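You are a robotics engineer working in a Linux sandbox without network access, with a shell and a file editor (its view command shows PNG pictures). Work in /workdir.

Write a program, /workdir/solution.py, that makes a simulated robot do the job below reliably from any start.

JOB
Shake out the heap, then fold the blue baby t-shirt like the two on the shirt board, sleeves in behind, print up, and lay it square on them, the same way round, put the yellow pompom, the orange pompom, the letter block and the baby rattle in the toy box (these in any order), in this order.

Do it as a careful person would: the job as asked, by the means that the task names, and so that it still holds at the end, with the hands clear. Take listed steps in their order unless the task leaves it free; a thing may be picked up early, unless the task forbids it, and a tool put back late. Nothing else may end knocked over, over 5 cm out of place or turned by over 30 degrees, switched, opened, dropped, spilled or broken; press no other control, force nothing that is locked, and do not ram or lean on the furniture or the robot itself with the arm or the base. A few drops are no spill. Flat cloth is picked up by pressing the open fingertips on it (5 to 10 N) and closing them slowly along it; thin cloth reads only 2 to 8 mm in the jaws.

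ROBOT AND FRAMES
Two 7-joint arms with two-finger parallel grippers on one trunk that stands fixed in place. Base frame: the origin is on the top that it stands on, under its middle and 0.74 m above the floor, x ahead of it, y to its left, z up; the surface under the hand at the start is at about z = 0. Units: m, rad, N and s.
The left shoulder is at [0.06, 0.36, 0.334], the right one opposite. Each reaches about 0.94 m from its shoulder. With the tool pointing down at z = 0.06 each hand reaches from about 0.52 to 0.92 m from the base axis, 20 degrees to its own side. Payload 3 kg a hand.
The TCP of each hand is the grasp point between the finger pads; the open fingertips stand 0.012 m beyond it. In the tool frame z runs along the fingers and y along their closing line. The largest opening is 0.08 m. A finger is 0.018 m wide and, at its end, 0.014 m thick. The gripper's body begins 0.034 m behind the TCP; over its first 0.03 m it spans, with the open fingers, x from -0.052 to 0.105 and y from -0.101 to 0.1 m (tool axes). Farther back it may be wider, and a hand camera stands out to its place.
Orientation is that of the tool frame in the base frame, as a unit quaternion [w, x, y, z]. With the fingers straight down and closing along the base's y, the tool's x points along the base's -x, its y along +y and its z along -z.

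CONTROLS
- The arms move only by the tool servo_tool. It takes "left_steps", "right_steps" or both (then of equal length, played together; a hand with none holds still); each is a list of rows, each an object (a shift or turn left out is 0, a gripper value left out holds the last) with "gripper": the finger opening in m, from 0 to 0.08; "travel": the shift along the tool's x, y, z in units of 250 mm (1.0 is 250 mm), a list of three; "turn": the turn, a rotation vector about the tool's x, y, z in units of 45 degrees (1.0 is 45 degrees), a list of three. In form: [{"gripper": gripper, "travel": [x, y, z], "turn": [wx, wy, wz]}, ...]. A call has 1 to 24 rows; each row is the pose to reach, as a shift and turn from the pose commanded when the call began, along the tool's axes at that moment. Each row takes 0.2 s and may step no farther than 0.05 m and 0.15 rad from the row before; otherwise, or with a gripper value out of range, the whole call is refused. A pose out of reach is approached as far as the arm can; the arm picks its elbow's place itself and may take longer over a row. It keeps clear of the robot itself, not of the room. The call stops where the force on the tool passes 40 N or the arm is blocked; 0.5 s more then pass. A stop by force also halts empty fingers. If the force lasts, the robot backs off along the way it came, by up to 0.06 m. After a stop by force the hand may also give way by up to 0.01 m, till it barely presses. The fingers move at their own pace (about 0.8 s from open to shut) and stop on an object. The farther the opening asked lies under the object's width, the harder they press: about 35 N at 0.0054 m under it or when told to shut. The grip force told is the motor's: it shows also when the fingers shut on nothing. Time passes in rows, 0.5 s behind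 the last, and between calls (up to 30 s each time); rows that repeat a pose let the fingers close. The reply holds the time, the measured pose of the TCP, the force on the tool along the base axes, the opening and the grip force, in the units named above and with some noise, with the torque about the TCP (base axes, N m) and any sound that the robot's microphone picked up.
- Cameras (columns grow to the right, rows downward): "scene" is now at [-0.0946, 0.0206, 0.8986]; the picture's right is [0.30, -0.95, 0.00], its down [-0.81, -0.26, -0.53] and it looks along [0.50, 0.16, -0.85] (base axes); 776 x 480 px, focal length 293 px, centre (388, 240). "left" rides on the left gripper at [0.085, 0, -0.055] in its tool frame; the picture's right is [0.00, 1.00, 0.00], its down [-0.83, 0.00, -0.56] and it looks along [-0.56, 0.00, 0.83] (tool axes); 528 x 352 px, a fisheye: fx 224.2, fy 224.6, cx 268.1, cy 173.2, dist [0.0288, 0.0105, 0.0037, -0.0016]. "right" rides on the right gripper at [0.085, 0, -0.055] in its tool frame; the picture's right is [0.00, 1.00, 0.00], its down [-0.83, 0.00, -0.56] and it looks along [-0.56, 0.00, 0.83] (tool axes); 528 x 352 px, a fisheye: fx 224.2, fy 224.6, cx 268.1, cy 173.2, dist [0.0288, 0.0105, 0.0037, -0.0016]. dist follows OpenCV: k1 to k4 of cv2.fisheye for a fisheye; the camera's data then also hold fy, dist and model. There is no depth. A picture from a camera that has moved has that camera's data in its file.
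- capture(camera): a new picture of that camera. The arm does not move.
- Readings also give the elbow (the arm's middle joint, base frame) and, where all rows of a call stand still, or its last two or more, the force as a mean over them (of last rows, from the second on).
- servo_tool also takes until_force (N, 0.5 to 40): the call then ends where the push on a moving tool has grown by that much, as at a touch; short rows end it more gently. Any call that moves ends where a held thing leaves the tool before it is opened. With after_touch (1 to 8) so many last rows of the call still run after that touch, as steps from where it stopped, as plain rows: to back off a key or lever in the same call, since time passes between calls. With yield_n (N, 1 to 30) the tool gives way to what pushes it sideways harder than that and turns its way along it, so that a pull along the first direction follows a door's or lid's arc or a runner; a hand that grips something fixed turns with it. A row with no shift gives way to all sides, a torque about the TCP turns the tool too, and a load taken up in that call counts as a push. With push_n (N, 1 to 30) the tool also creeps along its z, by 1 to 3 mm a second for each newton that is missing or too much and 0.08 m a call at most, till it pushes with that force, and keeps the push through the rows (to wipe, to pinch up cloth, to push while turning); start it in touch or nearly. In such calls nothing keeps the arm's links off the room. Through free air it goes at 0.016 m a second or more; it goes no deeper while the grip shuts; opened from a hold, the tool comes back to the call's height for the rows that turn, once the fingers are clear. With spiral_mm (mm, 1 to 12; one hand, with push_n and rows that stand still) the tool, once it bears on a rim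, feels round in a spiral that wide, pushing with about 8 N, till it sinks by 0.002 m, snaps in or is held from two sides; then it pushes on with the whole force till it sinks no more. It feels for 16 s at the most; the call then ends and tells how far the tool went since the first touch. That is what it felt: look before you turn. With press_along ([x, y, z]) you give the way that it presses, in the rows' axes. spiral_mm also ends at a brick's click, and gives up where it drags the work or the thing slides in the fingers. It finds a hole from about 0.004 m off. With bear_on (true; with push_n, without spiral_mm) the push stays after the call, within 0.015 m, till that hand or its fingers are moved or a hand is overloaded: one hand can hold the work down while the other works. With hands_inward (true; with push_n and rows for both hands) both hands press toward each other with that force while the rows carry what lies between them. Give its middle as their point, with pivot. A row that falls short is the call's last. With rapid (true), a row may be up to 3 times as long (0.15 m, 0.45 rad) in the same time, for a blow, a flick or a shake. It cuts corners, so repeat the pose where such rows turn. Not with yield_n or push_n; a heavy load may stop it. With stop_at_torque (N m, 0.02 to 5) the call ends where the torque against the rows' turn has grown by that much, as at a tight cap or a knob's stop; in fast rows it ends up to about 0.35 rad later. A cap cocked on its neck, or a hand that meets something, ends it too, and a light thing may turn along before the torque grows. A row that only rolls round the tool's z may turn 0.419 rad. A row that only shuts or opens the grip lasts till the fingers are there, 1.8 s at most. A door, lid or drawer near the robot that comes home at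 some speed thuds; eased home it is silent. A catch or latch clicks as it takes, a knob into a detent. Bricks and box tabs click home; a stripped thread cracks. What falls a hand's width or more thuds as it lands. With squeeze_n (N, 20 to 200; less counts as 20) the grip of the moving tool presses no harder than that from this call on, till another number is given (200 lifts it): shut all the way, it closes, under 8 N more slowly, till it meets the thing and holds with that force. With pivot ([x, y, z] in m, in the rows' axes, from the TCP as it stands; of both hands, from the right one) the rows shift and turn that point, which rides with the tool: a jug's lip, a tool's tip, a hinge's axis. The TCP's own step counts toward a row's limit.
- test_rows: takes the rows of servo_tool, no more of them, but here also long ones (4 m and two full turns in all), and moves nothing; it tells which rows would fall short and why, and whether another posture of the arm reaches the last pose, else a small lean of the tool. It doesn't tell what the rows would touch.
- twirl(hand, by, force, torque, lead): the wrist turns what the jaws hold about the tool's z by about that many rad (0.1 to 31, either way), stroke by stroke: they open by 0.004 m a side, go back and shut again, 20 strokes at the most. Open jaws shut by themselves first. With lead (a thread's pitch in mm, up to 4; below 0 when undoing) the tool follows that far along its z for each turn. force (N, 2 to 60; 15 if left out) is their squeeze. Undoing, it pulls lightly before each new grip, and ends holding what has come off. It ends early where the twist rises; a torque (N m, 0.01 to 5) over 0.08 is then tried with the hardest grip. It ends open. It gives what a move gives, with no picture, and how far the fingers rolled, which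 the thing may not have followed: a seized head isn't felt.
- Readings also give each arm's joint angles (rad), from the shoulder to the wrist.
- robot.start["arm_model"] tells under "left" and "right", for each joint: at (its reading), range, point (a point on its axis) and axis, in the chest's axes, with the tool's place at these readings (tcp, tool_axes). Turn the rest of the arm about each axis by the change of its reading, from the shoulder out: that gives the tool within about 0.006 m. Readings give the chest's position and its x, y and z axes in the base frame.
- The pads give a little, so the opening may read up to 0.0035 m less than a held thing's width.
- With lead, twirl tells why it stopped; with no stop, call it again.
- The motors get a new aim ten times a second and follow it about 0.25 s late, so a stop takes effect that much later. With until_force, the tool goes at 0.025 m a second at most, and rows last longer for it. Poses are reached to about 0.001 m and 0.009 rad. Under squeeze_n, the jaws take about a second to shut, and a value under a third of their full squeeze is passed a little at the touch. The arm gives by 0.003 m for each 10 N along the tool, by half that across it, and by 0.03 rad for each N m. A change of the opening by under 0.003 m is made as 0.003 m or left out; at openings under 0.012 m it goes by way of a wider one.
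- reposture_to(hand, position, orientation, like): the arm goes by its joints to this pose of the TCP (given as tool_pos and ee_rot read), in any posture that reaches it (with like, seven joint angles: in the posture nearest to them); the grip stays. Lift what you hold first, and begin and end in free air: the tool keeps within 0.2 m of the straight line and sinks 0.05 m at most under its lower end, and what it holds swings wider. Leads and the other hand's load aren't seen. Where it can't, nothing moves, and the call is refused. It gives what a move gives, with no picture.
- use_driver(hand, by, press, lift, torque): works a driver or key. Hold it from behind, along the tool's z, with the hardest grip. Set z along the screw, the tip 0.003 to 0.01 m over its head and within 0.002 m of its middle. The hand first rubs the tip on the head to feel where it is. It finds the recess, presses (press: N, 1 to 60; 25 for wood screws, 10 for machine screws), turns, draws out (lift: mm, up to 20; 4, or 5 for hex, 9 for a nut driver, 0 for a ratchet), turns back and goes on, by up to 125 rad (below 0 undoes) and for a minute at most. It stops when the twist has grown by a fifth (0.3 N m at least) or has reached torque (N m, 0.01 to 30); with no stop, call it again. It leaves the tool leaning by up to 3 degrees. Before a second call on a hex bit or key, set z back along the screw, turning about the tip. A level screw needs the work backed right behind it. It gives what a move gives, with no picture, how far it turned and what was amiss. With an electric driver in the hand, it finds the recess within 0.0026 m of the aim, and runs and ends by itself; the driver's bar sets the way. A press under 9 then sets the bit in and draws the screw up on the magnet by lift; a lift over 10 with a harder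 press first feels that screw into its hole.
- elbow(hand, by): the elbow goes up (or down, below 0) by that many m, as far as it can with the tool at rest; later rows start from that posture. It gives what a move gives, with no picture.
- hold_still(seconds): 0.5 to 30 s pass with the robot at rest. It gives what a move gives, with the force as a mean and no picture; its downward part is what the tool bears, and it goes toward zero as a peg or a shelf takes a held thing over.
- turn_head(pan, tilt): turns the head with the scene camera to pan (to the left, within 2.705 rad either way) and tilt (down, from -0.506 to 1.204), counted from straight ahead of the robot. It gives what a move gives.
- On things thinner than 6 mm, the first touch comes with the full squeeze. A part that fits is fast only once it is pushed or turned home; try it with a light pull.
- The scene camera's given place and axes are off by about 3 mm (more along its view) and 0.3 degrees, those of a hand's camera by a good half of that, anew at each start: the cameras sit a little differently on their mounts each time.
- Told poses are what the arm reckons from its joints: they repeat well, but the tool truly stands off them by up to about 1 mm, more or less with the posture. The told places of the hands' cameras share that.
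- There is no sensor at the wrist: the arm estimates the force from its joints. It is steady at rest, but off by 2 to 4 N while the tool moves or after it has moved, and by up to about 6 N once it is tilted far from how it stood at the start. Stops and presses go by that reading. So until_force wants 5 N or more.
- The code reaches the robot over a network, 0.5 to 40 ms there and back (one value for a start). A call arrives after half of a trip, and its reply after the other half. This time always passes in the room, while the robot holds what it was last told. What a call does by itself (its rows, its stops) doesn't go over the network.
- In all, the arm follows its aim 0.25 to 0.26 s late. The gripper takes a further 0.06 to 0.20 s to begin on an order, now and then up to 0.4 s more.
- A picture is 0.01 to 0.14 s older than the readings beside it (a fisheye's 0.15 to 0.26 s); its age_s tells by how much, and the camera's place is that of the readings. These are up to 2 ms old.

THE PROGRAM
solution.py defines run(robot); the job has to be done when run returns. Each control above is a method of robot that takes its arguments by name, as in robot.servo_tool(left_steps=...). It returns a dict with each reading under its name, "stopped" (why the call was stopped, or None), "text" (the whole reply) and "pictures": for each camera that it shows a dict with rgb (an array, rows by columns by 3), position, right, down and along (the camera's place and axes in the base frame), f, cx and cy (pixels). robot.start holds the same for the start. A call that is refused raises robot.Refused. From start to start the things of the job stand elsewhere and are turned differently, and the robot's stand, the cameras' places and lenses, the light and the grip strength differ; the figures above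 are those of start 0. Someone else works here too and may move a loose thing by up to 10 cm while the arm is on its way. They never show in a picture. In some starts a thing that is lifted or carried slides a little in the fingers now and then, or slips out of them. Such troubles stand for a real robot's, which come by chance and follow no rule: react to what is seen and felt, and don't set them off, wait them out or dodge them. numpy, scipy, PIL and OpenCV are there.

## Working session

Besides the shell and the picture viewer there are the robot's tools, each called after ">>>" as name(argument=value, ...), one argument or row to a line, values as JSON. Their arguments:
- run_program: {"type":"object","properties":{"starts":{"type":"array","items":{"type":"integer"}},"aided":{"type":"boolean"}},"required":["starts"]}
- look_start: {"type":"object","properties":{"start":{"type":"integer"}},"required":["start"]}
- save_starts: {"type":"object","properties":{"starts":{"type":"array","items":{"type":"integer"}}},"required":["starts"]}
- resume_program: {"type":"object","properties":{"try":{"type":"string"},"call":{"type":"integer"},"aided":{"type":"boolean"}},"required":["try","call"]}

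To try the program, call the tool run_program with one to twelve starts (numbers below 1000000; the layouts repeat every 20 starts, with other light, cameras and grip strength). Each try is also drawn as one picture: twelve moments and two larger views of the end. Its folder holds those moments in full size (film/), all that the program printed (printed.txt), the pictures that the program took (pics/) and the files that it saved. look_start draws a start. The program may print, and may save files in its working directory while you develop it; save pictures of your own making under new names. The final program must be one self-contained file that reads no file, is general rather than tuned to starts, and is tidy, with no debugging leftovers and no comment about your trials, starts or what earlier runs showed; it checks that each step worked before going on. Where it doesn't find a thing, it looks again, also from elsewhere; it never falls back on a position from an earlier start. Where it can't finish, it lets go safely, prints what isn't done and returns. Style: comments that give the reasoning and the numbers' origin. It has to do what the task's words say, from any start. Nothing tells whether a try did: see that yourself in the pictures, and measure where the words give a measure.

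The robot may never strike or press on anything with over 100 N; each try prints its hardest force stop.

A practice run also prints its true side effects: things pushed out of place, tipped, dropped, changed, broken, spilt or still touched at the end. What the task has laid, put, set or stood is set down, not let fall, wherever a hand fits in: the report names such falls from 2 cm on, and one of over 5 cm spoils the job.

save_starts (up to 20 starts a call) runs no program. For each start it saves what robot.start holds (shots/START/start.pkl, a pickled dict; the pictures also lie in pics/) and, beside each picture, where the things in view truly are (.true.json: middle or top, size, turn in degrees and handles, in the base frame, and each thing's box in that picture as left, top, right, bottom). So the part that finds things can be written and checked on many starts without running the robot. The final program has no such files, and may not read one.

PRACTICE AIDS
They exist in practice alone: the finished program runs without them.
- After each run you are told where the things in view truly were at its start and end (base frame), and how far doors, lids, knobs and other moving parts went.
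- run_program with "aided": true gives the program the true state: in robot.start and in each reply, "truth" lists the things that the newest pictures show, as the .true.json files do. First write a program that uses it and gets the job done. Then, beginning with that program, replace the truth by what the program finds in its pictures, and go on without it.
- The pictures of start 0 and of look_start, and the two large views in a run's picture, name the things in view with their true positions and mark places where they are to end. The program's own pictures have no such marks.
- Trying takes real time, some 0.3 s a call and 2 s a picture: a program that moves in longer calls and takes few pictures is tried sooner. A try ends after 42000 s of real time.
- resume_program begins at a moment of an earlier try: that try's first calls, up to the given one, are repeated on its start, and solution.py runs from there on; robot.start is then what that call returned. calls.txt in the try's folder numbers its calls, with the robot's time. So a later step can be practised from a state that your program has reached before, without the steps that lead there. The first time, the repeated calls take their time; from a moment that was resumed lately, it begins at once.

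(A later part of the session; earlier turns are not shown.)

>>> run_program(
  starts=[7,11,16,18,2,9],
  aided=true,
)

```text
start 7: the program ran to its end; ended at 246 s after 120 calls; force stops 0; side effects: none; picture: runs/034_start7/film.png
truly, at the start (base frame, m): blue baby t-shirt middle [0.442, -0.083, 0.034], its own corners (two of the hem, then the upper outer ends) [[0.403, -0.036, 0.002], [0.418, -0.065, 0.002], [0.391, -0.162, 0.006], [0.533, -0.045, 0.001]], the middle of its top edge [0.485, -0.163, 0.007], 23% lying open; pompom middle [0.222, 0.211, 0.028], turned 117.0 degrees; toy box top [0.465, 0.165, 0.01], turned -89.0 degrees; pompom middle [0.25, 0.101, 0.028], turned -31.0 degrees; letter block middle [0.328, 0.225, 0.024], turned -81.0 degrees; baby rattle middle [0.327, 0.104, 0.021], turned -112.0 degrees; light switch rocker middle [0.785, 0.4, 0.453], turned to 7.0 degrees (shut -7.0, open 7.0); sewing tub middle [0.676, 0.156, 0.035], turned -90.0 degrees; toy box middle [0.465, 0.165, 0.031], turned -89.0 degrees; toy board middle [0.375, 0.164, 0.003], turned -89.0 degrees; door lever middle [0.822, 0.762, 0.281], turned to -0.0 degrees (shut 0.0, open 40.0)
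truly, at the end (base frame, m): blue baby t-shirt middle [0.453, -0.093, 0.028], its own corners (two of the hem, then the upper outer ends) [[0.397, -0.046, 0.002], [0.419, -0.067, 0.002], [0.409, -0.153, 0.009], [0.533, -0.045, 0.001]], the middle of its top edge [0.491, -0.161, 0.006], 23% lying open; pompom middle [0.222, 0.211, 0.028], turned 117.0 degrees; toy box top [0.465, 0.165, 0.01], turned -89.0 degrees; pompom middle [0.25, 0.101, 0.028], turned -31.0 degrees; letter block middle [0.328, 0.225, 0.024], turned -81.0 degrees; baby rattle middle [0.327, 0.104, 0.021], turned -112.0 degrees; folded baby t-shirt middle [0.479, -0.456, 0.036], turned -48.0 degrees; folded baby t-shirt middle [0.48, -0.453, 0.016], turned -49.0 degrees; shirt board middle [0.48, -0.452, 0.003], turned -48.0 degrees; toy box middle [0.465, 0.165, 0.031], turned -89.0 degrees; toy board middle [0.375, 0.164, 0.003], turned -89.0 degrees; light switch rocker middle [0.785, 0.4, 0.453], turned to 7.0 degrees (shut -7.0, open 7.0)
truly, parts that move: light switch rocker turns from -7 (shut) to 7 (open) degrees: 7 at the start, 7 to 7 on the way, 7 at the end; door lever turns from 0 (shut) to 40 (open) degrees: -0 at the start, -0 to -0 on the way, -0 at the end

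start 11: the program ran to its end; ended at 127 s after 69 calls; force stops 0; side effects: pile board was pushed out of place; picture: runs/034_start11/film.png
truly, at the start (base frame, m): blue baby t-shirt middle [0.446, -0.085, 0.03], its own corners (two of the hem, then the upper outer ends) [[0.431, -0.057, 0.001], [0.494, -0.032, 0.002], [0.523, -0.051, 0.001], [0.384, -0.138, 0.001]], the middle of its top edge [0.482, -0.073, 0.034], 22% lying open; pompom middle [0.248, 0.172, 0.028], turned -90.0 degrees; toy box top [0.473, 0.12, 0.01], turned -90.0 degrees; pompom middle [0.248, 0.077, 0.028], turned -90.0 degrees; letter block middle [0.338, 0.183, 0.024], turned -82.0 degrees; baby rattle middle [0.338, 0.079, 0.021], turned -96.0 degrees; light switch rocker middle [0.785, 0.4, 0.453], turned to 7.0 degrees (shut -7.0, open 7.0); sewing tub middle [0.676, 0.172, 0.035], turned -91.0 degrees; toy box middle [0.473, 0.12, 0.031], turned -90.0 degrees; toy board middle [0.383, 0.121, 0.003], turned -90.0 degrees
truly, at the end (base frame, m): blue baby t-shirt middle [0.446, -0.085, 0.03], its own corners (two of the hem, then the upper outer ends) [[0.431, -0.057, 0.001], [0.494, -0.032, 0.002], [0.523, -0.051, 0.001], [0.384, -0.138, 0.001]], the middle of its top edge [0.482, -0.073, 0.034], 22% lying open; pompom middle [0.248, 0.172, 0.028], turned -90.0 degrees; toy box top [0.473, 0.12, 0.01], turned -90.0 degrees; pompom middle [0.248, 0.077, 0.028], turned -90.0 degrees; letter block middle [0.338, 0.183, 0.024], turned -82.0 degrees; baby rattle middle [0.338, 0.079, 0.021], turned -96.0 degrees; toy box middle [0.473, 0.12, 0.031], turned -90.0 degrees; toy board middle [0.383, 0.121, 0.003], turned -90.0 degrees; light switch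 rocker middle [0.785, 0.4, 0.453], turned to 7.0 degrees (shut -7.0, open 7.0); folded baby t-shirt middle [0.082, -0.629, 0.036], turned -2.0 degrees
truly, parts that move: light switch rocker turns from -7 (shut) to 7 (open) degrees: 7 at the start, 7 to 7 on the way, 7 at the end

start 16: the program ran to its end; ended at 348 s after 173 calls; force stops 0; side effects: pile board was pushed out of place; picture: runs/034_start16/film.png
truly, at the start (base frame, m): blue baby t-shirt middle [0.446, -0.035, 0.03], its own corners (two of the hem, then the upper outer ends) [[0.431, -0.007, 0.001], [0.494, 0.018, 0.002], [0.523, -0.001, 0.001], [0.384, -0.088, 0.002]], the middle of its top edge [0.482, -0.023, 0.034], 22% lying open; pompom middle [0.254, 0.255, 0.028], turned -90.0 degrees; toy box top [0.479, 0.205, 0.01], turned -90.0 degrees; pompom middle [0.254, 0.16, 0.028], turned -90.0 degrees; letter block middle [0.334, 0.256, 0.024], turned -36.0 degrees; baby rattle middle [0.344, 0.163, 0.021], turned -96.0 degrees; toy box middle [0.479, 0.205, 0.031], turned -90.0 degrees; toy board middle [0.389, 0.205, 0.003], turned -90.0 degrees; light switch rocker middle [0.785, 0.45, 0.453], turned to 7.0 degrees (shut -7.0, open 7.0); sewing tub middle [0.679, 0.23, 0.035], turned -90.0 degrees
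truly, at the end (base frame, m): blue baby t-shirt middle [0.446, -0.119, 0.018], its own corners (two of the hem, then the upper outer ends) [[0.409, -0.082, 0.002], [0.472, -0.029, 0.002], [0.505, -0.033, 0.001], [0.391, -0.177, 0.007]], the middle of its top edge [0.488, -0.098, 0.025], 29% lying open; pompom middle [0.254, 0.255, 0.028], turned -90.0 degrees; toy box top [0.479, 0.205, 0.01], turned -90.0 degrees; pompom middle [0.254, 0.16, 0.028], turned -90.0 degrees; letter block middle [0.334, 0.256, 0.024], turned -36.0 degrees; baby rattle middle [0.344, 0.163, 0.021], turned -96.0 degrees; toy board middle [0.389, 0.205, 0.003], turned -90.0 degrees; toy box middle [0.479, 0.205, 0.031], turned -90.0 degrees; folded baby t-shirt middle [0.375, -0.292, 0.036], turned -87.0 degrees; folded baby t-shirt middle [0.383, -0.29, 0.016], turned -89.0 degrees; shirt board middle [0.379, -0.289, 0.003], turned -87.0 degrees; sewing tub middle [0.679, 0.23, 0.035], turned -90.0 degrees; light switch rocker middle [0.785, 0.45, 0.453], turned to 7.0 degrees (shut -7.0, open 7.0)
truly, parts that move: light switch rocker turns from -7 (shut) to 7 (open) degrees: 7 at the start, 7 to 7 on the way, 7 at the end

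start 18: the program ran to its end; ended at 260 s after 133 calls; force stops 0; side effects: none; picture: runs/034_start18/film.png
truly, at the start (base frame, m): blue baby t-shirt middle [0.462, -0.074, 0.03], its own corners (two of the hem, then the upper outer ends) [[0.477, -0.103, 0.001], [0.414, -0.128, 0.002], [0.385, -0.109, 0.001], [0.524, -0.021, 0.001]], the middle of its top edge [0.426, -0.087, 0.034], 22% lying open; pompom middle [0.254, 0.205, 0.028], turned -90.0 degrees; toy box top [0.479, 0.155, 0.01], turned -90.0 degrees; pompom middle [0.254, 0.11, 0.028], turned -90.0 degrees; letter block middle [0.344, 0.217, 0.024], turned -82.0 degrees; baby rattle middle [0.328, 0.116, 0.021], turned -104.0 degrees; light switch rocker middle [0.785, 0.4, 0.453], turned to 7.0 degrees (shut -7.0, open 7.0); sewing tub middle [0.681, 0.163, 0.035], turned -91.0 degrees; toy box middle [0.479, 0.155, 0.031], turned -90.0 degrees; toy board middle [0.389, 0.155, 0.003], turned -90.0 degrees; door lever middle [0.822, 0.762, 0.281], turned to -0.0 degrees (shut 0.0, open 40.0)
truly, at the end (base frame, m): blue baby t-shirt middle [0.442, -0.073, 0.029], its own corners (two of the hem, then the upper outer ends) [[0.453, -0.106, 0.001], [0.383, -0.11, 0.002], [0.361, -0.084, 0.001], [0.524, -0.02, 0.002]], the middle of its top edge [0.407, -0.074, 0.029], 22% lying open; pompom middle [0.254, 0.205, 0.028], turned -90.0 degrees; toy box top [0.479, 0.155, 0.01], turned -90.0 degrees; pompom middle [0.254, 0.11, 0.028], turned -90.0 degrees; letter block middle [0.344, 0.217, 0.024], turned -82.0 degrees; baby rattle middle [0.328, 0.116, 0.021], turned -104.0 degrees; folded baby t-shirt middle [0.35, -0.471, 0.036], turned -125.0 degrees; folded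 baby t-shirt middle [0.354, -0.471, 0.016], turned -126.0 degrees; shirt board middle [0.354, -0.471, 0.003], turned -124.0 degrees; toy board middle [0.389, 0.155, 0.003], turned -90.0 degrees; toy box middle [0.479, 0.155, 0.031], turned -90.0 degrees; light switch rocker middle [0.785, 0.4, 0.453], turned to 7.0 degrees (shut -7.0, open 7.0)
truly, parts that move: light switch rocker turns from -7 (shut) to 7 (open) degrees: 7 at the start, 7 to 7 on the way, 7 at the end; door lever turns from 0 (shut) to 40 (open) degrees: -0 at the start, -0 to -0 on the way, -0 at the end

start 2: the program ran to its end; ended at 183 s after 92 calls; force stops 0; side effects: pile board was pushed out of place; picture: runs/034_start2/film.png
truly, at the start (base frame, m): blue baby t-shirt middle [0.416, 0.024, 0.034], its own corners (two of the hem, then the upper outer ends) [[0.455, -0.024, 0.002], [0.44, 0.005, 0.002], [0.467, 0.103, 0.006], [0.326, -0.014, 0.001]], the middle of its top edge [0.373, 0.103, 0.007], 23% lying open; pompom middle [0.204, 0.305, 0.028], turned -90.0 degrees; toy box top [0.429, 0.255, 0.01], turned -90.0 degrees; pompom middle [0.204, 0.21, 0.028], turned -90.0 degrees; letter block middle [0.294, 0.317, 0.024], turned -82.0 degrees; baby rattle middle [0.278, 0.227, 0.021], turned 83.0 degrees; sewing tub middle [0.629, 0.28, 0.035], turned -90.0 degrees; toy board middle [0.339, 0.255, 0.003], turned -90.0 degrees; toy box middle [0.429, 0.255, 0.031], turned -90.0 degrees; light switch rocker middle [0.735, 0.5, 0.453], turned to 7.0 degrees (shut -7.0, open 7.0)
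truly, at the end (base frame, m): blue baby t-shirt middle [0.416, 0.024, 0.034], its own corners (two of the hem, then the upper outer ends) [[0.455, -0.024, 0.002], [0.44, 0.005, 0.002], [0.467, 0.103, 0.006], [0.326, -0.014, 0.001]], the middle of its top edge [0.373, 0.103, 0.007], 23% lying open; pompom middle [0.204, 0.305, 0.028], turned -90.0 degrees; toy box top [0.429, 0.255, 0.01], turned -90.0 degrees; pompom middle [0.204, 0.21, 0.028], turned -90.0 degrees; letter block middle [0.294, 0.317, 0.024], turned -82.0 degrees; baby rattle middle [0.278, 0.227, 0.021], turned 83.0 degrees; toy box middle [0.429, 0.255, 0.031], turned -90.0 degrees; folded baby t-shirt middle [0.414, -0.356, 0.036], turned 86.0 degrees; toy board middle [0.339, 0.255, 0.003], turned -90.0 degrees; folded baby t-shirt middle [0.409, -0.354, 0.016], turned 85.0 degrees; shirt board middle [0.41, -0.358, 0.003], turned 87.0 degrees; sewing tub middle [0.629, 0.28, 0.035], turned -90.0 degrees; light switch rocker middle [0.735, 0.5, 0.453], turned to 7.0 degrees (shut -7.0, open 7.0)
truly, parts that move: light switch rocker turns from -7 (shut) to 7 (open) degrees: 7 at the start, 7 to 7 on the way, 7 at the end

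start 9: the program ran to its end; ended at 222 s after 109 calls; force stops 0; side effects: none; picture: runs/034_start9/film.png
truly, at the start (base frame, m): blue baby t-shirt middle [0.446, -0.085, 0.03], its own corners (two of the hem, then the upper outer ends) [[0.431, -0.057, 0.001], [0.494, -0.032, 0.002], [0.523, -0.051, 0.001], [0.384, -0.138, 0.002]], the middle of its top edge [0.482, -0.073, 0.034], 22% lying open; pompom middle [0.254, 0.205, 0.028], turned -90.0 degrees; toy box top [0.479, 0.155, 0.01], turned -90.0 degrees; pompom middle [0.268, 0.119, 0.028], turned -70.0 degrees; letter block middle [0.334, 0.231, 0.024], turned 39.0 degrees; baby rattle middle [0.344, 0.113, 0.021], turned -96.0 degrees; light switch rocker middle [0.785, 0.4, 0.453], turned to 7.0 degrees (shut -7.0, open 7.0); toy box middle [0.479, 0.155, 0.031], turned -90.0 degrees; toy board middle [0.389, 0.155, 0.003], turned -90.0 degrees; sewing tub middle [0.679, 0.18, 0.035], turned -90.0 degrees
truly, at the end (base frame, m): blue baby t-shirt middle [0.449, -0.091, 0.027], its own corners (two of the hem, then the upper outer ends) [[0.431, -0.057, 0.002], [0.494, -0.032, 0.002], [0.523, -0.051, 0.001], [0.4, -0.186, 0.001]], the middle of its top edge [0.487, -0.075, 0.032], 24% lying open; pompom middle [0.254, 0.205, 0.028], turned -90.0 degrees; toy box top [0.479, 0.155, 0.01], turned -90.0 degrees; pompom middle [0.268, 0.119, 0.028], turned -70.0 degrees; letter block middle [0.334, 0.231, 0.024], turned 39.0 degrees; baby rattle middle [0.344, 0.113, 0.021], turned -96.0 degrees; folded baby t-shirt middle [0.451, -0.581, 0.036], turned -53.0 degrees; folded baby t-shirt middle [0.453, -0.578, 0.016], turned -54.0 degrees; shirt board middle [0.452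, -0.573, 0.003], turned -51.0 degrees; toy board middle [0.389, 0.155, 0.003], turned -90.0 degrees; toy box middle [0.479, 0.155, 0.031], turned -90.0 degrees; light switch rocker middle [0.785, 0.4, 0.453], turned to 7.0 degrees (shut -7.0, open 7.0); sewing tub middle [0.679, 0.18, 0.035], turned -90.0 degrees
truly, parts that move: light switch rocker turns from -7 (shut) to 7 (open) degrees: 7 at the start, 7 to 7 on the way, 7 at the end
```

```bash
cd /workdir; for s in 7 11 16 18 2 9; do echo "== $s"; grep -v '^   #\|truth' runs/034_start$s/log.txt | cut -c1-160 | tr -s ' ' | paste -sd'|' | sed 's/|push/\npush/g; s/|slide/\nslide/g'; done
```

```text
== 7
box [0.464 0.164] 0.0 pile [ 0.478 -0.454] 36.56590872173228
slide to [ 0.46 -0.611] 0.0|board [ 0.489 -0.46 ] 36.3
push [ 4.712 -7. 0.092] to [ 0.461 -0.373] -0.6|board [ 0.457 -0.374] 3.4
push [ 1.571 -0.5 0.239] to [ 0.457 -0.613] -3.5|board [ 0.46 -0.608] -2.0
slide to [ 0.41 -0.401] 180.0|board [ 0.459 -0.609] -2.2
push [4.712 6. 0.106] to [ 0.431 -0.508] 34.2|board [ 0.436 -0.509] 29.9
push [0. 9.5 0.071] to [ 0.39 -0.562] 68.6|board [ 0.371 -0.565] 60.8
push [3.142 9.5 0.064] to [ 0.384 -0.503] 95.7|board [ 0.398 -0.495] 85.0
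push [4.712 9.5 0.057] to [ 0.342 -0.505] 116.0|board [ 0.329 -0.499] 109.6
push [4.712 8. 0.05 ] to [ 0.287 -0.525] 132.5|board [ 0.282 -0.523] 129.2
push [1.571 7. 0.05 ] to [ 0.314 -0.485] 149.2|board [ 0.316 -0.487] 145.9
push [ 4.712 -3.5 0.239] to [ 0.119 -0.61 ] 98.0|board [ 0.12 -0.607] 97.8
push [1.571 2. 0.267] to [ 0.362 -0.504] 128.4|board [ 0.358 -0.51 ] 128.1
push [1.571 7. 0.127] to [ 0.413 -0.4 ] 179.1|board [ 0.419 -0.399] 172.5
slide to [ 0.489 -0.46 ] 36.0|board [ 0.419 -0.399] 172.5
push [ 1.571 -1. 0.12 ] to [ 0.442 -0.281] 165.6|board [ 0.441 -0.291] 165.6
push [ 3.142 -9.5 0.064] to [ 0.388 -0.258] 130.8|board [ 0.379 -0.26 ] 135.4
push [ 0. -2. 0.127] to [ 0.458 -0.359] 120.9|board [ 0.446 -0.361] 120.6
push [ 0. -3. 0.204] to [ 0.491 -0.556] 85.5|board [ 0.491 -0.555] 84.9
push [ 3.142 -9. 0.071] to [ 0.518 -0.491] 48.3|board [ 0.514 -0.478] 56.9
push [ 4.712 -10. 0.036] to [ 0.488 -0.453] 36.2|board [ 0.48 -0.454] 41.9
== 11
box [0.476 0.122] 0.0 pile [ 0.409 -0.525] 28.22003701249563
slide to [ 0.409 -0.653] 0.0|board [ 0.424 -0.53 ] 28.2
push [ 4.712 -8.5 0.057] to [ 0.41 -0.475] 0.5|board [ 0.402 -0.47 ] 4.5
push [ 1.571 -0.5 0.183] to [ 0.408 -0.653] -0.7|board [ 0.407 -0.647] -0.6
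slide to [ 0.41 -0.443] 180.0|board [ 0.407 -0.647] -1.1
push [4.712 9.5 0.064] to [ 0.389 -0.586] 33.7|board [ 0.395 -0.573] 25.4
push [ 0. 10. 0.071] to [ 0.346 -0.623] 66.1|board [ 0.329 -0.623] 57.3
push [ 4.712 10. 0.071] to [ 0.261 -0.608] 98.0|board [ 0.248 -0.597] 89.0
push [ 4.712 10. 0.043] to [ 0.206 -0.606] 113.7|board [ 0.2 -0.6] 108.5
push [ 4.712 -1.5 0.085] to [ 0.117 -0.621] 101.2|board [ 0.12 -0.62] 101.2
push [ 4.712 -6.5 0.043] to [ 0.077 -0.623] 85.2|FAILED e(B.aside(),0.035,heap); B.slide(Place((0.41,min(by-0.225,-0.36)),np.pi),0.025,heap,(Place((0.42,by),0),(0.18,0.17),0.05)); B.put_back()| ~~~~~~~^^^^^^^^^^^^^^^^^^^^^^^^^^^^^^^^^^^^^^^^^^^^^^^^^^^^^^^^^^^^^^^^^^^^^^^^^^^^^^^^^^^^^^^^^^| File "solution.py", line 829, in slide| if length(coordinates(self.find()) - coordinates(goal)) < slack * max(1, pushes / 6):| ~~~~~~~~~^^| File "solution.py", line 753, in find| raise Setback('the pile of folded shirts was not found')|<run_path>.Setback: the pile of folded shirts was not found|
== 16
box [0.479 0.206] 0.0 pile [ 0.345 -0.424] -26.37940050192955
slide to [ 0.4 -0.569] -0.0|board [ 0.349 -0.425] -26.5
push [4.712 8. 0.106] to [ 0.353 -0.322] 22.1|board [ 0.361 -0.31 ] 14.5
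push [ 1.571 -1. 0.26 ] to [ 0.393 -0.567] -0.4|board [ 0.39 -0.561] 0.3
slide to [ 0.41 -0.36] 180.0|board [ 0.391 -0.561] -0.1
push [ 4.712 10. 0.043] to [ 0.382 -0.519] 24.5|board [ 0.387 -0.507] 17.8
push [0. 8. 0.036] to [ 0.355 -0.523] 34.3|board [ 0.351 -0.52 ] 30.5
push [3.142 9. 0.134] to [ 0.404 -0.405] 99.6|board [ 0.419 -0.393] 90.2
push [0. 3.5 0.043] to [ 0.422 -0.436] 98.8|board [ 0.422 -0.429] 97.7
push [4.712 7.5 0.064] to [ 0.363 -0.452] 125.2|board [ 0.355 -0.45 ] 120.2
push [4.712 9.5 0.036] to [ 0.327 -0.473] 139.8|board [ 0.32 -0.472] 135.3
push [ 1.571 10. 0.092] to [ 0.348 -0.387] 188.1|board [ 0.365 -0.368] 177.4
push [4.712 1.5 0.036] to [ 0.364 -0.404] 180.5|board [ 0.362 -0.399] 179.6
push [ 4.712 -6.5 0.12 ] to [ 0.317 -0.507] 134.9|board [ 0.318 -0.51 ] 137.4
push [1.571 1. 0.113] to [ 0.39 -0.423] 143.8|board [ 0.385 -0.427] 143.4
push [1.571 9. 0.071] to [ 0.407 -0.361] 180.0|board [ 0.417 -0.354] 174.6
slide to [ 0.349 -0.425] -27.0|board [ 0.416 -0.353] 174.6
push [1.571 3.5 0.197] to [ 0.369 -0.166] 214.1|board [ 0.371 -0.17 ] 212.5
push [4.712 1.5 0.134] to [ 0.454 -0.275] 224.0|SETBACK the fingers did not get down beside the shirt board|board [ 0.371 -0.171] 213.6
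push [4.712 1.5 0.134] to [ 0.456 -0.274] 225.1|board [ 0.443 -0.28 ] 218.0
push [4.712 1.5 0.092] to [ 0.505 -0.348] 225.9|board [ 0.494 -0.358] 216.6
push [3.142 5. 0.19 ] to [ 0.413 -0.523] 271.1|board [ 0.413 -0.516] 270.5
push [0. 9.5 0.12] to [ 0.351 -0.421] 335.9|board [ 0.346 -0.385] 322.2
push [4.712 9. 0.092] to [ 0.368 -0.299] 369.7|board [ 0.378 -0.287] 363.2
push [ 1.571 -3.5 0.141] to [ 0.351 -0.424] 334.9|SETBACK the fingers did not get down beside the shirt board|board [ 0.378 -0.287] 363.2
push [ 1.571 -3.5 0.141] to [ 0.351 -0.424] 334.9|SETBACK the fingers did not get down beside the shirt board|board [ 0.378 -0.287] 363.4
push [ 1.571 -3.5 0.148] to [ 0.349 -0.43 ] 333.7|SETBACK the fingers did not get down beside the shirt board|board [ 0.377 -0.288] 363.2
push [ 1.571 -3.5 0.141] to [ 0.351 -0.425] 335.0|SETBACK the fingers did not get down beside the shirt board|board [ 0.378 -0.287] 363.2
push [ 1.571 -3.5 0.141] to [ 0.351 -0.424] 334.9|SETBACK the fingers did not get down beside the shirt board|FAILED , line 1886, in run| B.slide(B.aside(),0.035,heap); B.slide(Place((0.41,min(by-0.225,-0.36)),np.pi),0.025,heap,(Place((0.42,by),0),(0.18,0.17),0.05)); B.put_back()| ~~~~~~~~~~^^| File "solution.py", line 844, in put_back| self.slide(self.home, 0.016)| ~~~~~~~~~~^^^^^^^^^^^^^^^^^^| File "solution.py", line 836, in slide| raise Setback('the shirt board does not go where it is pushed')|<run_path>.Setback: the shirt board does not go where it is pushed|
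== 18
box [0.481 0.158] 0.0 pile [ 0.352 -0.472] -37.34448401790295
slide to [ 0.4 -0.617] -0.0|board [ 0.352 -0.471] -37.2
push [4.712 6.5 0.12 ] to [ 0.382 -0.358] 7.4|board [ 0.388 -0.355] 3.5
push [0. 9. 0.022] to [ 0.367 -0.359] 14.9|board [ 0.365 -0.356] 12.6
push [1.571 0. 0.043] to [ 0.374 -0.398] 12.6|board [ 0.374 -0.392] 13.3
push [ 1.571 -1. 0.225] to [ 0.401 -0.615] 0.4|board [ 0.4 -0.606] 0.7
slide to [ 0.41 -0.407] 180.0|board [ 0.401 -0.605] 0.7
push [0. 9.5 0.029] to [ 0.372 -0.609] 16.5|board [ 0.369 -0.605] 12.8
push [0. 2. 0.015] to [ 0.354 -0.609] 14.5|board [ 0.356 -0.609] 14.5
push [3.142 8. 0.183] to [ 0.448 -0.47 ] 98.4|board [ 0.467 -0.457] 89.1
push [3.142 5. 0.015] to [ 0.466 -0.442] 93.4|board [ 0.467 -0.442] 91.4
push [0. 7. 0.029] to [ 0.471 -0.47 ] 103.1|board [ 0.467 -0.469] 99.8
push [4.712 9. 0.113] to [ 0.383 -0.537] 158.1|board [ 0.366 -0.54 ] 149.8
push [1.571 3.5 0.141] to [ 0.405 -0.406] 178.1|board [ 0.404 -0.41 ] 178.4
slide to [ 0.352 -0.471] -37.0|board [ 0.404 -0.409] 178.0
push [4.712 0.5 0.19 ] to [ 0.406 -0.599] 183.4|board [ 0.409 -0.591] 184.0
push [1.571 5.5 0.078] to [ 0.387 -0.517] 208.6|board [ 0.389 -0.515] 206.9
push [ 0. 10. 0.113] to [ 0.444 -0.423] 271.7|board [ 0.475 -0.402] 256.8
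push [0. 9.5 0.05] to [ 0.474 -0.352] 284.0|board [ 0.483 -0.342] 278.1
push [0. 7. 0.036] to [ 0.474 -0.307] 292.6|board [ 0.475 -0.303] 290.6
push [1.571 9.5 0.085] to [ 0.415 -0.36 ] 336.8|board [ 0.399 -0.364] 329.3
push [1.571 4.5 0.064] to [ 0.374 -0.423] 345.8|board [ 0.373 -0.419] 344.5
push [ 1.571 -6.5 0.057] to [ 0.348 -0.47 ] 323.3|board [ 0.352 -0.469] 326.0
== 2
box [0.434 0.257] 0.0 pile [ 0.385 -0.339] 3.8624126594920942
slide to [ 0.4 -0.518] 0.0|board [ 0.391 -0.343] 3.9
push [ 1.571 -0.5 0.176] to [ 0.395 -0.519] -1.1|board [ 0.396 -0.518] 0.2
slide to [ 0.41 -0.36] 180.0|board [ 0.395 -0.518] -0.2
push [4.712 8.5 0.078] to [ 0.371 -0.446] 37.8|board [ 0.375 -0.436] 32.0
push [0. 9.5 0.036] to [ 0.349 -0.46 ] 51.6|board [ 0.338 -0.461] 46.6
push [3.142 8.5 0.106] to [ 0.369 -0.363] 98.2|board [ 0.388 -0.351] 86.0
push [0. 0.5 0.169] to [ 0.383 -0.52 ] 90.9|board [ 0.386 -0.517] 92.3
push [ 3.142 10. 0.064] to [ 0.364 -0.458] 129.0|board [ 0.372 -0.439] 117.2
push [ 4.712 10. 0.015] to [ 0.359 -0.447] 125.8|board [ 0.356 -0.445] 123.4
push [ 4.712 10. 0.029] to [ 0.335 -0.465] 140.0|board [ 0.327 -0.465] 136.5
push [1.571 9. 0.12 ] to [ 0.351 -0.354] 198.4|board [ 0.358 -0.346] 191.1
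push [ 4.712 -1. 0.169] to [ 0.376 -0.514] 181.4|board [ 0.375 -0.513] 181.4
push [ 1.571 -7.5 0.064] to [ 0.389 -0.451] 153.9|board [ 0.385 -0.446] 158.8
push [ 1.571 -2.5 0.029] to [ 0.396 -0.42 ] 154.6|board [ 0.394 -0.427] 154.9
push [1.571 6. 0.071] to [ 0.41 -0.358] 179.3|FAILED Traceback (most recent call last):| File "solution.py", line 1886, in run| B.slide(B.aside(),0.035,heap); B.slide(Place((0.41,min(by-0.225,-0.36)),np.pi),0.025,heap,(Place((0.42,by),0),(0.18,0.17),0.05)); B.put_back()| ~~~~~~~^^^^^^^^^^^^^^^^^^^^^^^^^^^^^^^^^^^^^^^^^^^^^^^^^^^^^^^^^^^^^^^^^^^^^^^^^^^^^^^^^^^^^^^^^^| File "solution.py", line 836, in slide| raise Setback('the shirt board does not go where it is pushed')|<run_path>.Setback: the shirt board does not go where it is pushed|
== 9
box [0.482 0.155] 0.0 pile [ 0.441 -0.562] 30.471945457574463
slide to [ 0.441 -0.62 ] 0.0|board [ 0.444 -0.562] 30.3
push [ 4.712 -8.5 0.036] to [ 0.431 -0.529] 12.8|board [ 0.426 -0.527] 15.7
push [ 1.571 -3. 0.092] to [ 0.438 -0.618] -0.2|board [ 0.438 -0.613] 1.1
slide to [ 0.41 -0.41] 180.0|board [ 0.438 -0.613] 0.9
push [4.712 9. 0.078] to [ 0.411 -0.542] 41.1|board [ 0.412 -0.526] 34.9
push [ 3.142 10. 0.092] to [ 0.455 -0.448] 87.6|board [ 0.483 -0.431] 73.7
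push [ 0. -9.5 0.043] to [ 0.463 -0.469] 50.3|board [ 0.466 -0.482] 56.1
push [0. 7.5 0.064] to [ 0.444 -0.542] 83.6|board [ 0.44 -0.54] 80.5
push [4.712 6. 0.12 ] to [ 0.325 -0.563] 121.8|board [ 0.322 -0.558] 118.7
push [1.571 6. 0.176] to [ 0.409 -0.414] 179.2|board [ 0.41 -0.412] 176.4
slide to [ 0.444 -0.562] 30.0|board [ 0.41 -0.412] 176.5
push [ 4.712 -5. 0.127] to [ 0.364 -0.528] 140.1|board [ 0.367 -0.527] 142.0
push [1.571 1. 0.218] to [ 0.482 -0.342] 154.5|board [ 0.478 -0.348] 154.2
push [ 4.712 -10. 0.029] to [ 0.462 -0.372] 137.5|board [ 0.461 -0.382] 141.4
push [ 3.142 -7.5 0.036] to [ 0.436 -0.356] 126.0|board [ 0.432 -0.358] 129.0
push [ 0. -6.5 0.295] to [ 0.363 -0.6 ] 19.1|board [ 0.364 -0.619] 30.4
push [3.142 1.5 0.12 ] to [ 0.461 -0.55 ] 40.7|board [ 0.467 -0.56 ] 34.3
push [0. 4. 0.022] to [ 0.449 -0.573] 39.3|board [ 0.45 -0.571] 38.6
```

```bash
cd /workdir; ls runs | tr '\n' ' '; for r in runs/02[5-9]_* runs/03[0-2]_*; do if grep -q '^bundle\|tow' $r/log.txt 2>/dev/null; then echo "== $r"; grep '^bundle\|^tow\|^over\|SETB\|^B \|^look' $r/log.txt | cut -c1-250 | tail -8; fi; done
```

```text
002_start0 003_start10 003_start11 003_start12 003_start14 003_start17 003_start18 003_start2 003_start3 003_start5 003_start7 003_start8 003_start9 004_start0 005_start0 005_start17 005_start2 005_start3 005_start7 005_start8 006_start2 007_start3 008_start0 008_start1 009_start11 009_start12 009_start16 009_start2 009_start7 009_start8 010_start0 010_start12 010_start13 010_start3 010_start8 010_start9 011_start0 011_start1 011_start2 011_start3 011_start4 011_start5 012_start0 012_start12 012_start13 012_start3 012_start8 012_start9 013_start0 014_start0 014_start12 014_start13 014_start3 014_start8 014_start9 015_start0 015_start3 015_start8 015_start9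 016_start0 016_start16 016_start2 016_start7 016_start8 016_start900 017_start16 018_start16 019_start16 020_start900 020_start901 020_start902 020_start903 020_start904 020_start905 021_start900 021_start920 021_start940 022_start800 022_start900 022_start920 022_start940 022_start960 022_start980 023_start900 023_start920 023_start940 024_start16 025_start16 026_start16 027_start0 027_start18 027_start2 027_start3 027_start7 027_start8 028_start16 029_start16 030_start16 031_start0 031_start18 031_start2 031_start3 031_start7 031_start8 032_start16 033_start11 033_start16 033_start18 033_start2 033_start7 033_start8 034_start11 034_start16 034_start18 034_start2 034_start7 034_start9 == runs/025_start16
bundle [ 0.398 -0.253] 248.5 sides [0.161 0.142] fill 0.97
bundle [ 0.427 -0.185] 281.7 sides [0.169 0.207] fill 0.67
bundle [ 0.426 -0.101] 357.9 sides [0.163 0.167] fill 0.55
== runs/026_start16
bundle [ 0.398 -0.253] 248.5 sides [0.161 0.142] fill 0.97
bundle [ 0.425 -0.163] 243.9 sides [0.164 0.144] fill 0.97
bundle [ 0.441 -0.145] 300.3 sides [0.172 0.147] fill 0.77
bundle [ 0.464 -0.123] 354.7 sides [0.17  0.155] fill 0.76
== runs/027_start0
bundle [ 0.304 -0.158] 161.2 sides [0.175 0.163] fill 0.96 duck [-0.027  0.011] 679
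over [ 0.146 -0.372 -0.128  0.393] turn 159.6
tow cost 0.024 True path [([-0.08, 0.37], 0.01, 160), ([-0.04, 0.28], 0.04, 137), ([0.06, 0.19], 0.04, 137), ([0.16, 0.1], 0.04, 137), ([0.21, 0.03], 0.08, 129), ([0.18, -0.01], 0.11, 99), ([0.14, -0.01], 0.13, 68), ([0.11, -0.01], 0.16, 37), ([0.09,
bundle [ 0.459 -0.545] 349.4 sides [0.176 0.157] fill 0.88 duck [-0.038 -0.001] 493
over [-0.004 -0.002  0.003 -0.01 ] turn -12.2
tow cost 0.0 True path [([-0.06, 0.01], 0.06, -12), ([0.05, -0.01], 0.2, -12), ([-0.05, -0.0], 0.11, 0)]
bundle [ 0.465 -0.545] -3.4 sides [0.179 0.157] fill 0.89 duck [-0.038 -0.002] 531
over [-0.009  0.     0.01  -0.012] turn -5.5
== runs/028_start16
bundle [ 0.398 -0.254] 248.4 sides [0.162 0.142] fill 0.97
bundle [ 0.446 -0.148] 285.2 sides [0.169 0.179] fill 0.91
bundle [ 0.343 -0.412] -27.8 sides [0.173 0.191] fill 0.91
== runs/029_start16
bundle [ 0.398 -0.254] 248.1 sides [0.162 0.142] fill 0.97
bundle [ 0.43  -0.165] 243.1 sides [0.163 0.142] fill 0.97
bundle [ 0.449 -0.15 ] 91.1 sides [0.186 0.161] fill 0.88
bundle [ 0.341 -0.368] -18.3 sides [0.174 0.242] fill 0.64
== runs/030_start16
bundle [ 0.398 -0.254] 248.6 sides [0.161 0.142] fill 0.97
bundle [ 0.438 -0.159] 248.7 sides [0.17  0.147] fill 0.9
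bundle [ 0.475 -0.169] 242.7 sides [0.148 0.199] fill 0.85
bundle [ 0.389 -0.113] 243.7 sides [0.168 0.284] fill 0.8
== runs/032_start16
bundle [ 0.398 -0.253] 248.5 sides [0.161 0.142] fill 0.97
bundle [ 0.401 -0.241] 255.7 sides [0.171 0.159] fill 0.9
bundle [ 0.407 -0.223] 252.6 sides [0.171 0.155] fill 0.94
```

```bash
cd /workdir; cat sv.py; for s in 0 2 3 7 8 18; do echo "== $s"; grep '^open_out\|^lay_out\|^stretch\|^SETB\|^no way\|^FAIL' runs/031_start$s/log.txt | cut -c1-150| tr -s ' '; done; python3 sv.py 031_start0 031_start2 031_start3 031_start7 031_start8 031_start18
```

```text
# sv.py run ...: top views of the scene pictures that open_out judged -> pics/a.png
import sys,glob,json,os,re
for f in sorted(glob.glob('/workdir/src/[1-2]*.py')): exec(open(f).read())
from PIL import Image
N=int(os.environ.get('N',230)); H=0.3; rows=[]
for r in sys.argv[1:]:
    fs=sorted(glob.glob(f'/workdir/runs/{r}/pics/*.png')); fs=[f for f in fs if not f.split('/')[-1].startswith('000')]
    k=-1; tiles=[]; last=''
    for l in open(f'/workdir/runs/{r}/log.txt'):
        m=re.match(r'\s+#(\d+) pic',l)
        if m: k+=1; n=m[1]
        if l.startswith('stretch'): last='str'
        if l.startswith('lay_out'): last='h'+l.split()[1]
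        if l.startswith('SETBACK'): last+='!'
        if l.startswith('open_out') and last:
            f=fs[k]; p=json.load(open(f[:-4]+'.json')); p['rgb']=np.array(Image.open(f).convert('RGB'))
            g=np.array([0.45,-0.2])+H-2*H/N*np.stack(np.meshgrid(np.arange(N),np.arange(N),indexing='ij'),-1)
            u,v=project(p,np.dstack([g,np.full((N,N),0.004)]))
            im=cv2.remap(p['rgb'],np.float32(u-.5),np.float32(v-.5),cv2.INTER_CUBIC)
            cv2.putText(im,f'{r[9:]}#{n} {last}',(3,14),0,0.45,(255,0,0),1); tiles.append(im); last='?'
    rows.append(tiles[:8])
w=max(map(len,rows)); Z=np.zeros((N,N,3),np.uint8)
Image.fromarray(np.vstack([np.hstack(t+[Z]*(w-len(t))) for t in rows])).save('/workdir/pics/a.png')
== 0
== 2
== 3
== 7
FAILED Traceback (most recent call last):
== 8
FAILED Traceback (most recent call last):
== 18
FAILED Traceback (most recent call last):Traceback (most recent call last):
  File "/workdir/sv.py", line 23, in <module>
    Image.fromarray(np.vstack([np.hstack(t+[Z]*(w-len(t))) for t in rows])).save('/workdir/pics/a.png')
                               ~~~~~~~~~^^^^^^^^^^^^^^^^^^
    return _nx.concatenate(arrs, 1, dtype=dtype, casting=casting)
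           ~~~~~~~~~~~~~~~^^^^^^^^^^^^^^^^^^^^^^^^^^^^^^^^^^^^^^^
ValueError: need at least one array to concatenate
```

View /workdir/pics/a.png

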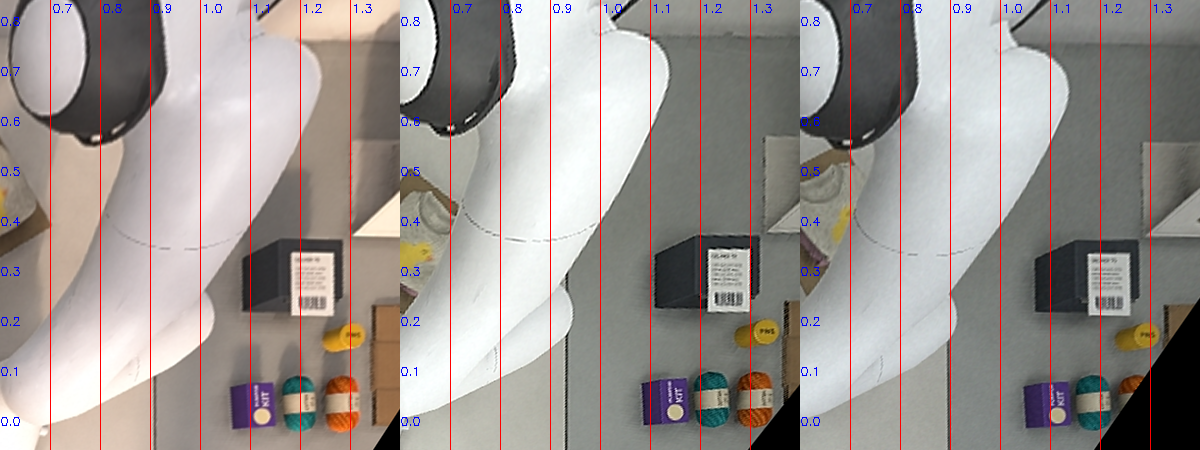

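```bash
cd /workdir; for s in 0 2 3 7 8 18; do echo "== $s"; grep '^open_out\|^lay_out\|^stretch\|^SETB\|^no way\|^FAIL' runs/027_start$s/log.txt | cut -c1-150| tr -s ' ' | sed 's/open_out: //; s/lay_out/L/'; done; N=220 python3 sv.py 027_start0 027_start2 027_start3 027_start7 027_start8 027_start18
```

```text
== 0
area 0.021 shown 0.16 flat False up False holds [] cost 0.31 at [ 0.566 -0.14 ] 112.0
stretch to [ 0.42 -0.197] 30.0 way -114.0 cost 0.005
area 0.0609 shown 0.46 flat False up True holds [0, 3] cost 0.047 at [ 0.409 -0.212] 243.0
no way for hold 0 0
L 3 flips [False, True] from [ 0.412 -0.209] 245.0 to [ 0.421 -0.176] 180.0 cost 0.021 spares 3 crossing [-46. -70.]
SETBACK the edge of the shirt is no longer where it was seen
area 0.0609 shown 0.46 flat False up True holds [0, 3] cost 0.047 at [ 0.409 -0.212] 243.0
stretch to [ 0.48 -0.076] 290.0 way 74.0 cost 0.009
area 0.0511 shown 0.43 flat False up True holds [2] cost 0.376 at [ 0.484 -0.024] 133.0
L 2 flips [False, True] from [ 0.484 -0.024] 133.0 to [ 0.38 -0.137] 120.0 cost 0.007 spares 3 crossing [63. 50.]
area 0.0869 shown 0.74 flat False up True holds [0, 1, 2] cost 0.155 at [ 0.383 -0.137] 121.0
L 0 flips [np.True_] from [ 0.35 -0.133] 135.0 to [ 0.42 -0.206] 340.0 cost 0.064 spares 3 crossing [-45. -20.]
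area 0.0815 shown 0.53 flat False up False holds [0, 1, 3] cost 0.101 at [ 0.384 -0.183] 346.0
L 1 flips [False, True] from [ 0.384 -0.183] 346.0 to [ 0.5 -0.206] 20.0 cost 0.007 spares 3 crossing [-14. 20.]
area 0.093 shown 0.86 flat True up False holds [0, 1, 2, 3] cost 0.146 at [ 0.482 -0.209] 21.0
L 0 flips [np.False_] from [ 0.482 -0.209] 21.0 to [ 0.42 -0.206] 340.0 cost 0.064 spares 3 crossing [ 21. -20.]
area 0.0892 shown 0.72 flat True up False holds [0, 1] cost 0.065 at [ 0.407 -0.205] 340.0
== 2
area 0.0245 shown 0.17 flat False up False holds [] cost 0.247 at [ 0.485 -0.06 ] 178.0
stretch to [ 0.42 -0.128] 50.0 way -94.0 cost 0.006
area 0.0633 shown 0.53 flat False up True holds [1, 3] cost 0.369 at [ 0.419 -0.146] 125.0
L 1 flips [False, True] from [ 0.419 -0.146] 125.0 to [ 0.5 -0.087] 0.0 cost 0.019 spares 3 crossing [-55. 0.]
area 0.0892 shown 0.65 flat True up False holds [0, 1, 3] cost 0.182 at [ 0.487 -0.087] 0.0
L 0 flips [np.False_] from [ 0.487 -0.087] 0.0 to [ 0.4 -0.057] 270.0 cost 0.103 spares 3 crossing [ 0. -90.]
area 0.0912 shown 0.78 flat True up False holds [0, 1, 2, 3] cost 0.057 at [ 0.406 -0.057] 272.0
SETBACK a hand did not get down to the cloth
FAILED the shirt does not lie neatly folded on the pile
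== 3
area 0.0209 shown 0.14 flat False up False holds [] cost 0.18 at [ 0.342 -0.114] 170.0
stretch to [ 0.38 -0.196] 20.0 way -124.0 cost 0.005
area 0.0608 shown 0.51 flat False up True holds [1, 3] cost 0.131 at [ 0.373 -0.241] 98.0
L 1 flips [False, True] from [ 0.373 -0.241] 98.0 to [ 0.5 -0.145] 330.0 cost 0.007 spares 3 crossing [-82. -30.]
area 0.085 shown 0.57 flat False up False holds [1, 2, 3] cost 0.208 at [ 0.483 -0.155] 336.0
no way for hold 2 0
L 1 flips [False, True] from [ 0.483 -0.155] 336.0 to [ 0.5 -0.145] 330.0 cost 0.007 spares 3 crossing [-24. -30.]
area 0.0851 shown 0.55 flat False up False holds [0, 1, 2, 3] cost 0.22 at [ 0.498 -0.136] 332.0
L 0 flips [np.False_] from [ 0.498 -0.136] 332.0 to [ 0.44 -0.196] 80.0 cost 0.06 spares 3 crossing [-28. 80.]
area 0.085 shown 0.68 flat True up False holds [0, 1] cost 0.063 at [ 0.421 -0.209] 80.0
SETBACK the hands did not get where they were sent: None
FAILED the shirt does not lie neatly folded on the pile
== 7
area 0.0204 shown 0.14 flat False up False holds [] cost 0.414 at [0.513 0.005] 17.0
stretch to [ 0.48 -0.245] 40.0 way -104.0 cost 0.01
area 0.0531 shown 0.34 flat False up True holds [0] cost 0.335 at [ 0.481 -0.28 ] 318.0
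L 0 flips [np.True_] from [ 0.481 -0.28 ] 318.0 to [ 0.42 -0.164] 250.0 cost 0.11 spares 3 crossing [-42. 70.]
area 0.0706 shown 0.31 flat False up True holds [0, 1] cost 0.073 at [ 0.419 -0.158] 251.0
L 1 flips [False, True] from [ 0.399 -0.119] 253.0 to [ 0.421 -0.165] 180.0 cost 0.02 spares 3 crossing [73. 0.]
area 0.0686 shown 0.32 flat False up True holds [0, 2, 3] cost 0.182 at [ 0.426 -0.154] 164.0
L 0 flips [np.True_] from [ 0.393 -0.177] 183.0 to [ 0.46 -0.185] 90.0 cost 0.112 spares 1 crossing [ 3. 90.]
area 0.0924 shown 0.82 flat True up False holds [0, 1, 2, 3] cost 0.116 at [ 0.438 -0.196] 96.0
SETBACK a hand did not get down to the cloth
FAILED the shirt does not lie neatly folded on the pile
== 8
area 0.0206 shown 0.13 flat False up False holds [] cost 0.325 at [0.343 0.008] 168.0
stretch to [ 0.44 -0.126] 50.0 way -94.0 cost 0.006
area 0.0667 shown 0.47 flat False up False holds [0, 2, 3] cost 0.165 at [ 0.449 -0.106] 265.0
no way for hold 0 0
L 2 flips [False, True] from [ 0.439 -0.102] 258.0 to [ 0.381 -0.056] 180.0 cost 0.042 spares 3 crossing [ 8. -70.]
SETBACK the hands did not get where they were sent: None
area 0.0851 shown 0.52 flat False up False holds [0, 1, 2, 3] cost 0.209 at [ 0.384 -0.012] 184.0
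L 0 flips [np.False_] from [ 0.363 -0.018] 186.0 to [ 0.38 -0.066] 110.0 cost 0.097 spares 1 crossing [ 6. -70.]
area 0.082 shown 0.5 flat False up False holds [0, 1, 3] cost 0.132 at [ 0.391 -0.077] 113.0
no way for hold 1 0
L 0 flips [np.False_] from [ 0.391 -0.077] 113.0 to [ 0.46 -0.035] 270.0 cost 0.149 spares 3 crossing [-67. 90.]
area 0.0863 shown 0.68 flat True up False holds [0, 1, 3] cost 0.111 at [ 0.477 -0.028] 273.0
no way for hold 0 0
L 1 flips [False, True] from [ 0.477 -0.028] 273.0 to [ 0.34 -0.046] 190.0 cost 0.02 spares 3 crossing [-87. 10.]
area 0.086 shown 0.63 flat True up True holds [0, 1] cost 0.185 at [ 0.343 -0.029] 191.0
L 0 flips [np.True_] from [ 0.343 -0.029] 191.0 to [ 0.4 -0.066] 30.0 cost 0.09 spares 3 crossing [11. 30.]
area 0.0908 shown 0.78 flat True up False holds [0, 1, 2] cost 0.088 at [ 0.392 -0.061] 27.0
SETBACK the hands did not get where they were sent: stopped in row 3 (left hand): the force on the tool passed its limit at 59 N (the readings are fro
FAILED the shirt does not lie neatly folded on the pile
== 18
area 0.0211 shown 0.16 flat False up False holds [] cost 0.318 at [ 0.57 -0.138] 112.0
stretch to [ 0.4 -0.217] 30.0 way -114.0 cost 0.007
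area 0.0612 shown 0.49 flat False up False holds [1, 3] cost 0.316 at [ 0.413 -0.257] 99.0
L 1 flips [False, True] from [ 0.413 -0.257] 99.0 to [ 0.52 -0.167] 330.0 cost 0.009 spares 3 crossing [-81. -30.]
area 0.091 shown 0.71 flat True up True holds [0, 1, 2, 3] cost 0.231 at [ 0.517 -0.154] 331.0
L 0 flips [np.True_] from [ 0.517 -0.154] 331.0 to [ 0.5 -0.216] 250.0 cost 0.054 spares 3 crossing [-29. 70.]
area 0.0885 shown 0.67 flat True up False holds [0, 1, 3] cost 0.056 at [ 0.509 -0.225] 251.0
SETBACK the hands did not get where they were sent: None
FAILED the shirt does not lie neatly folded on the pile
```

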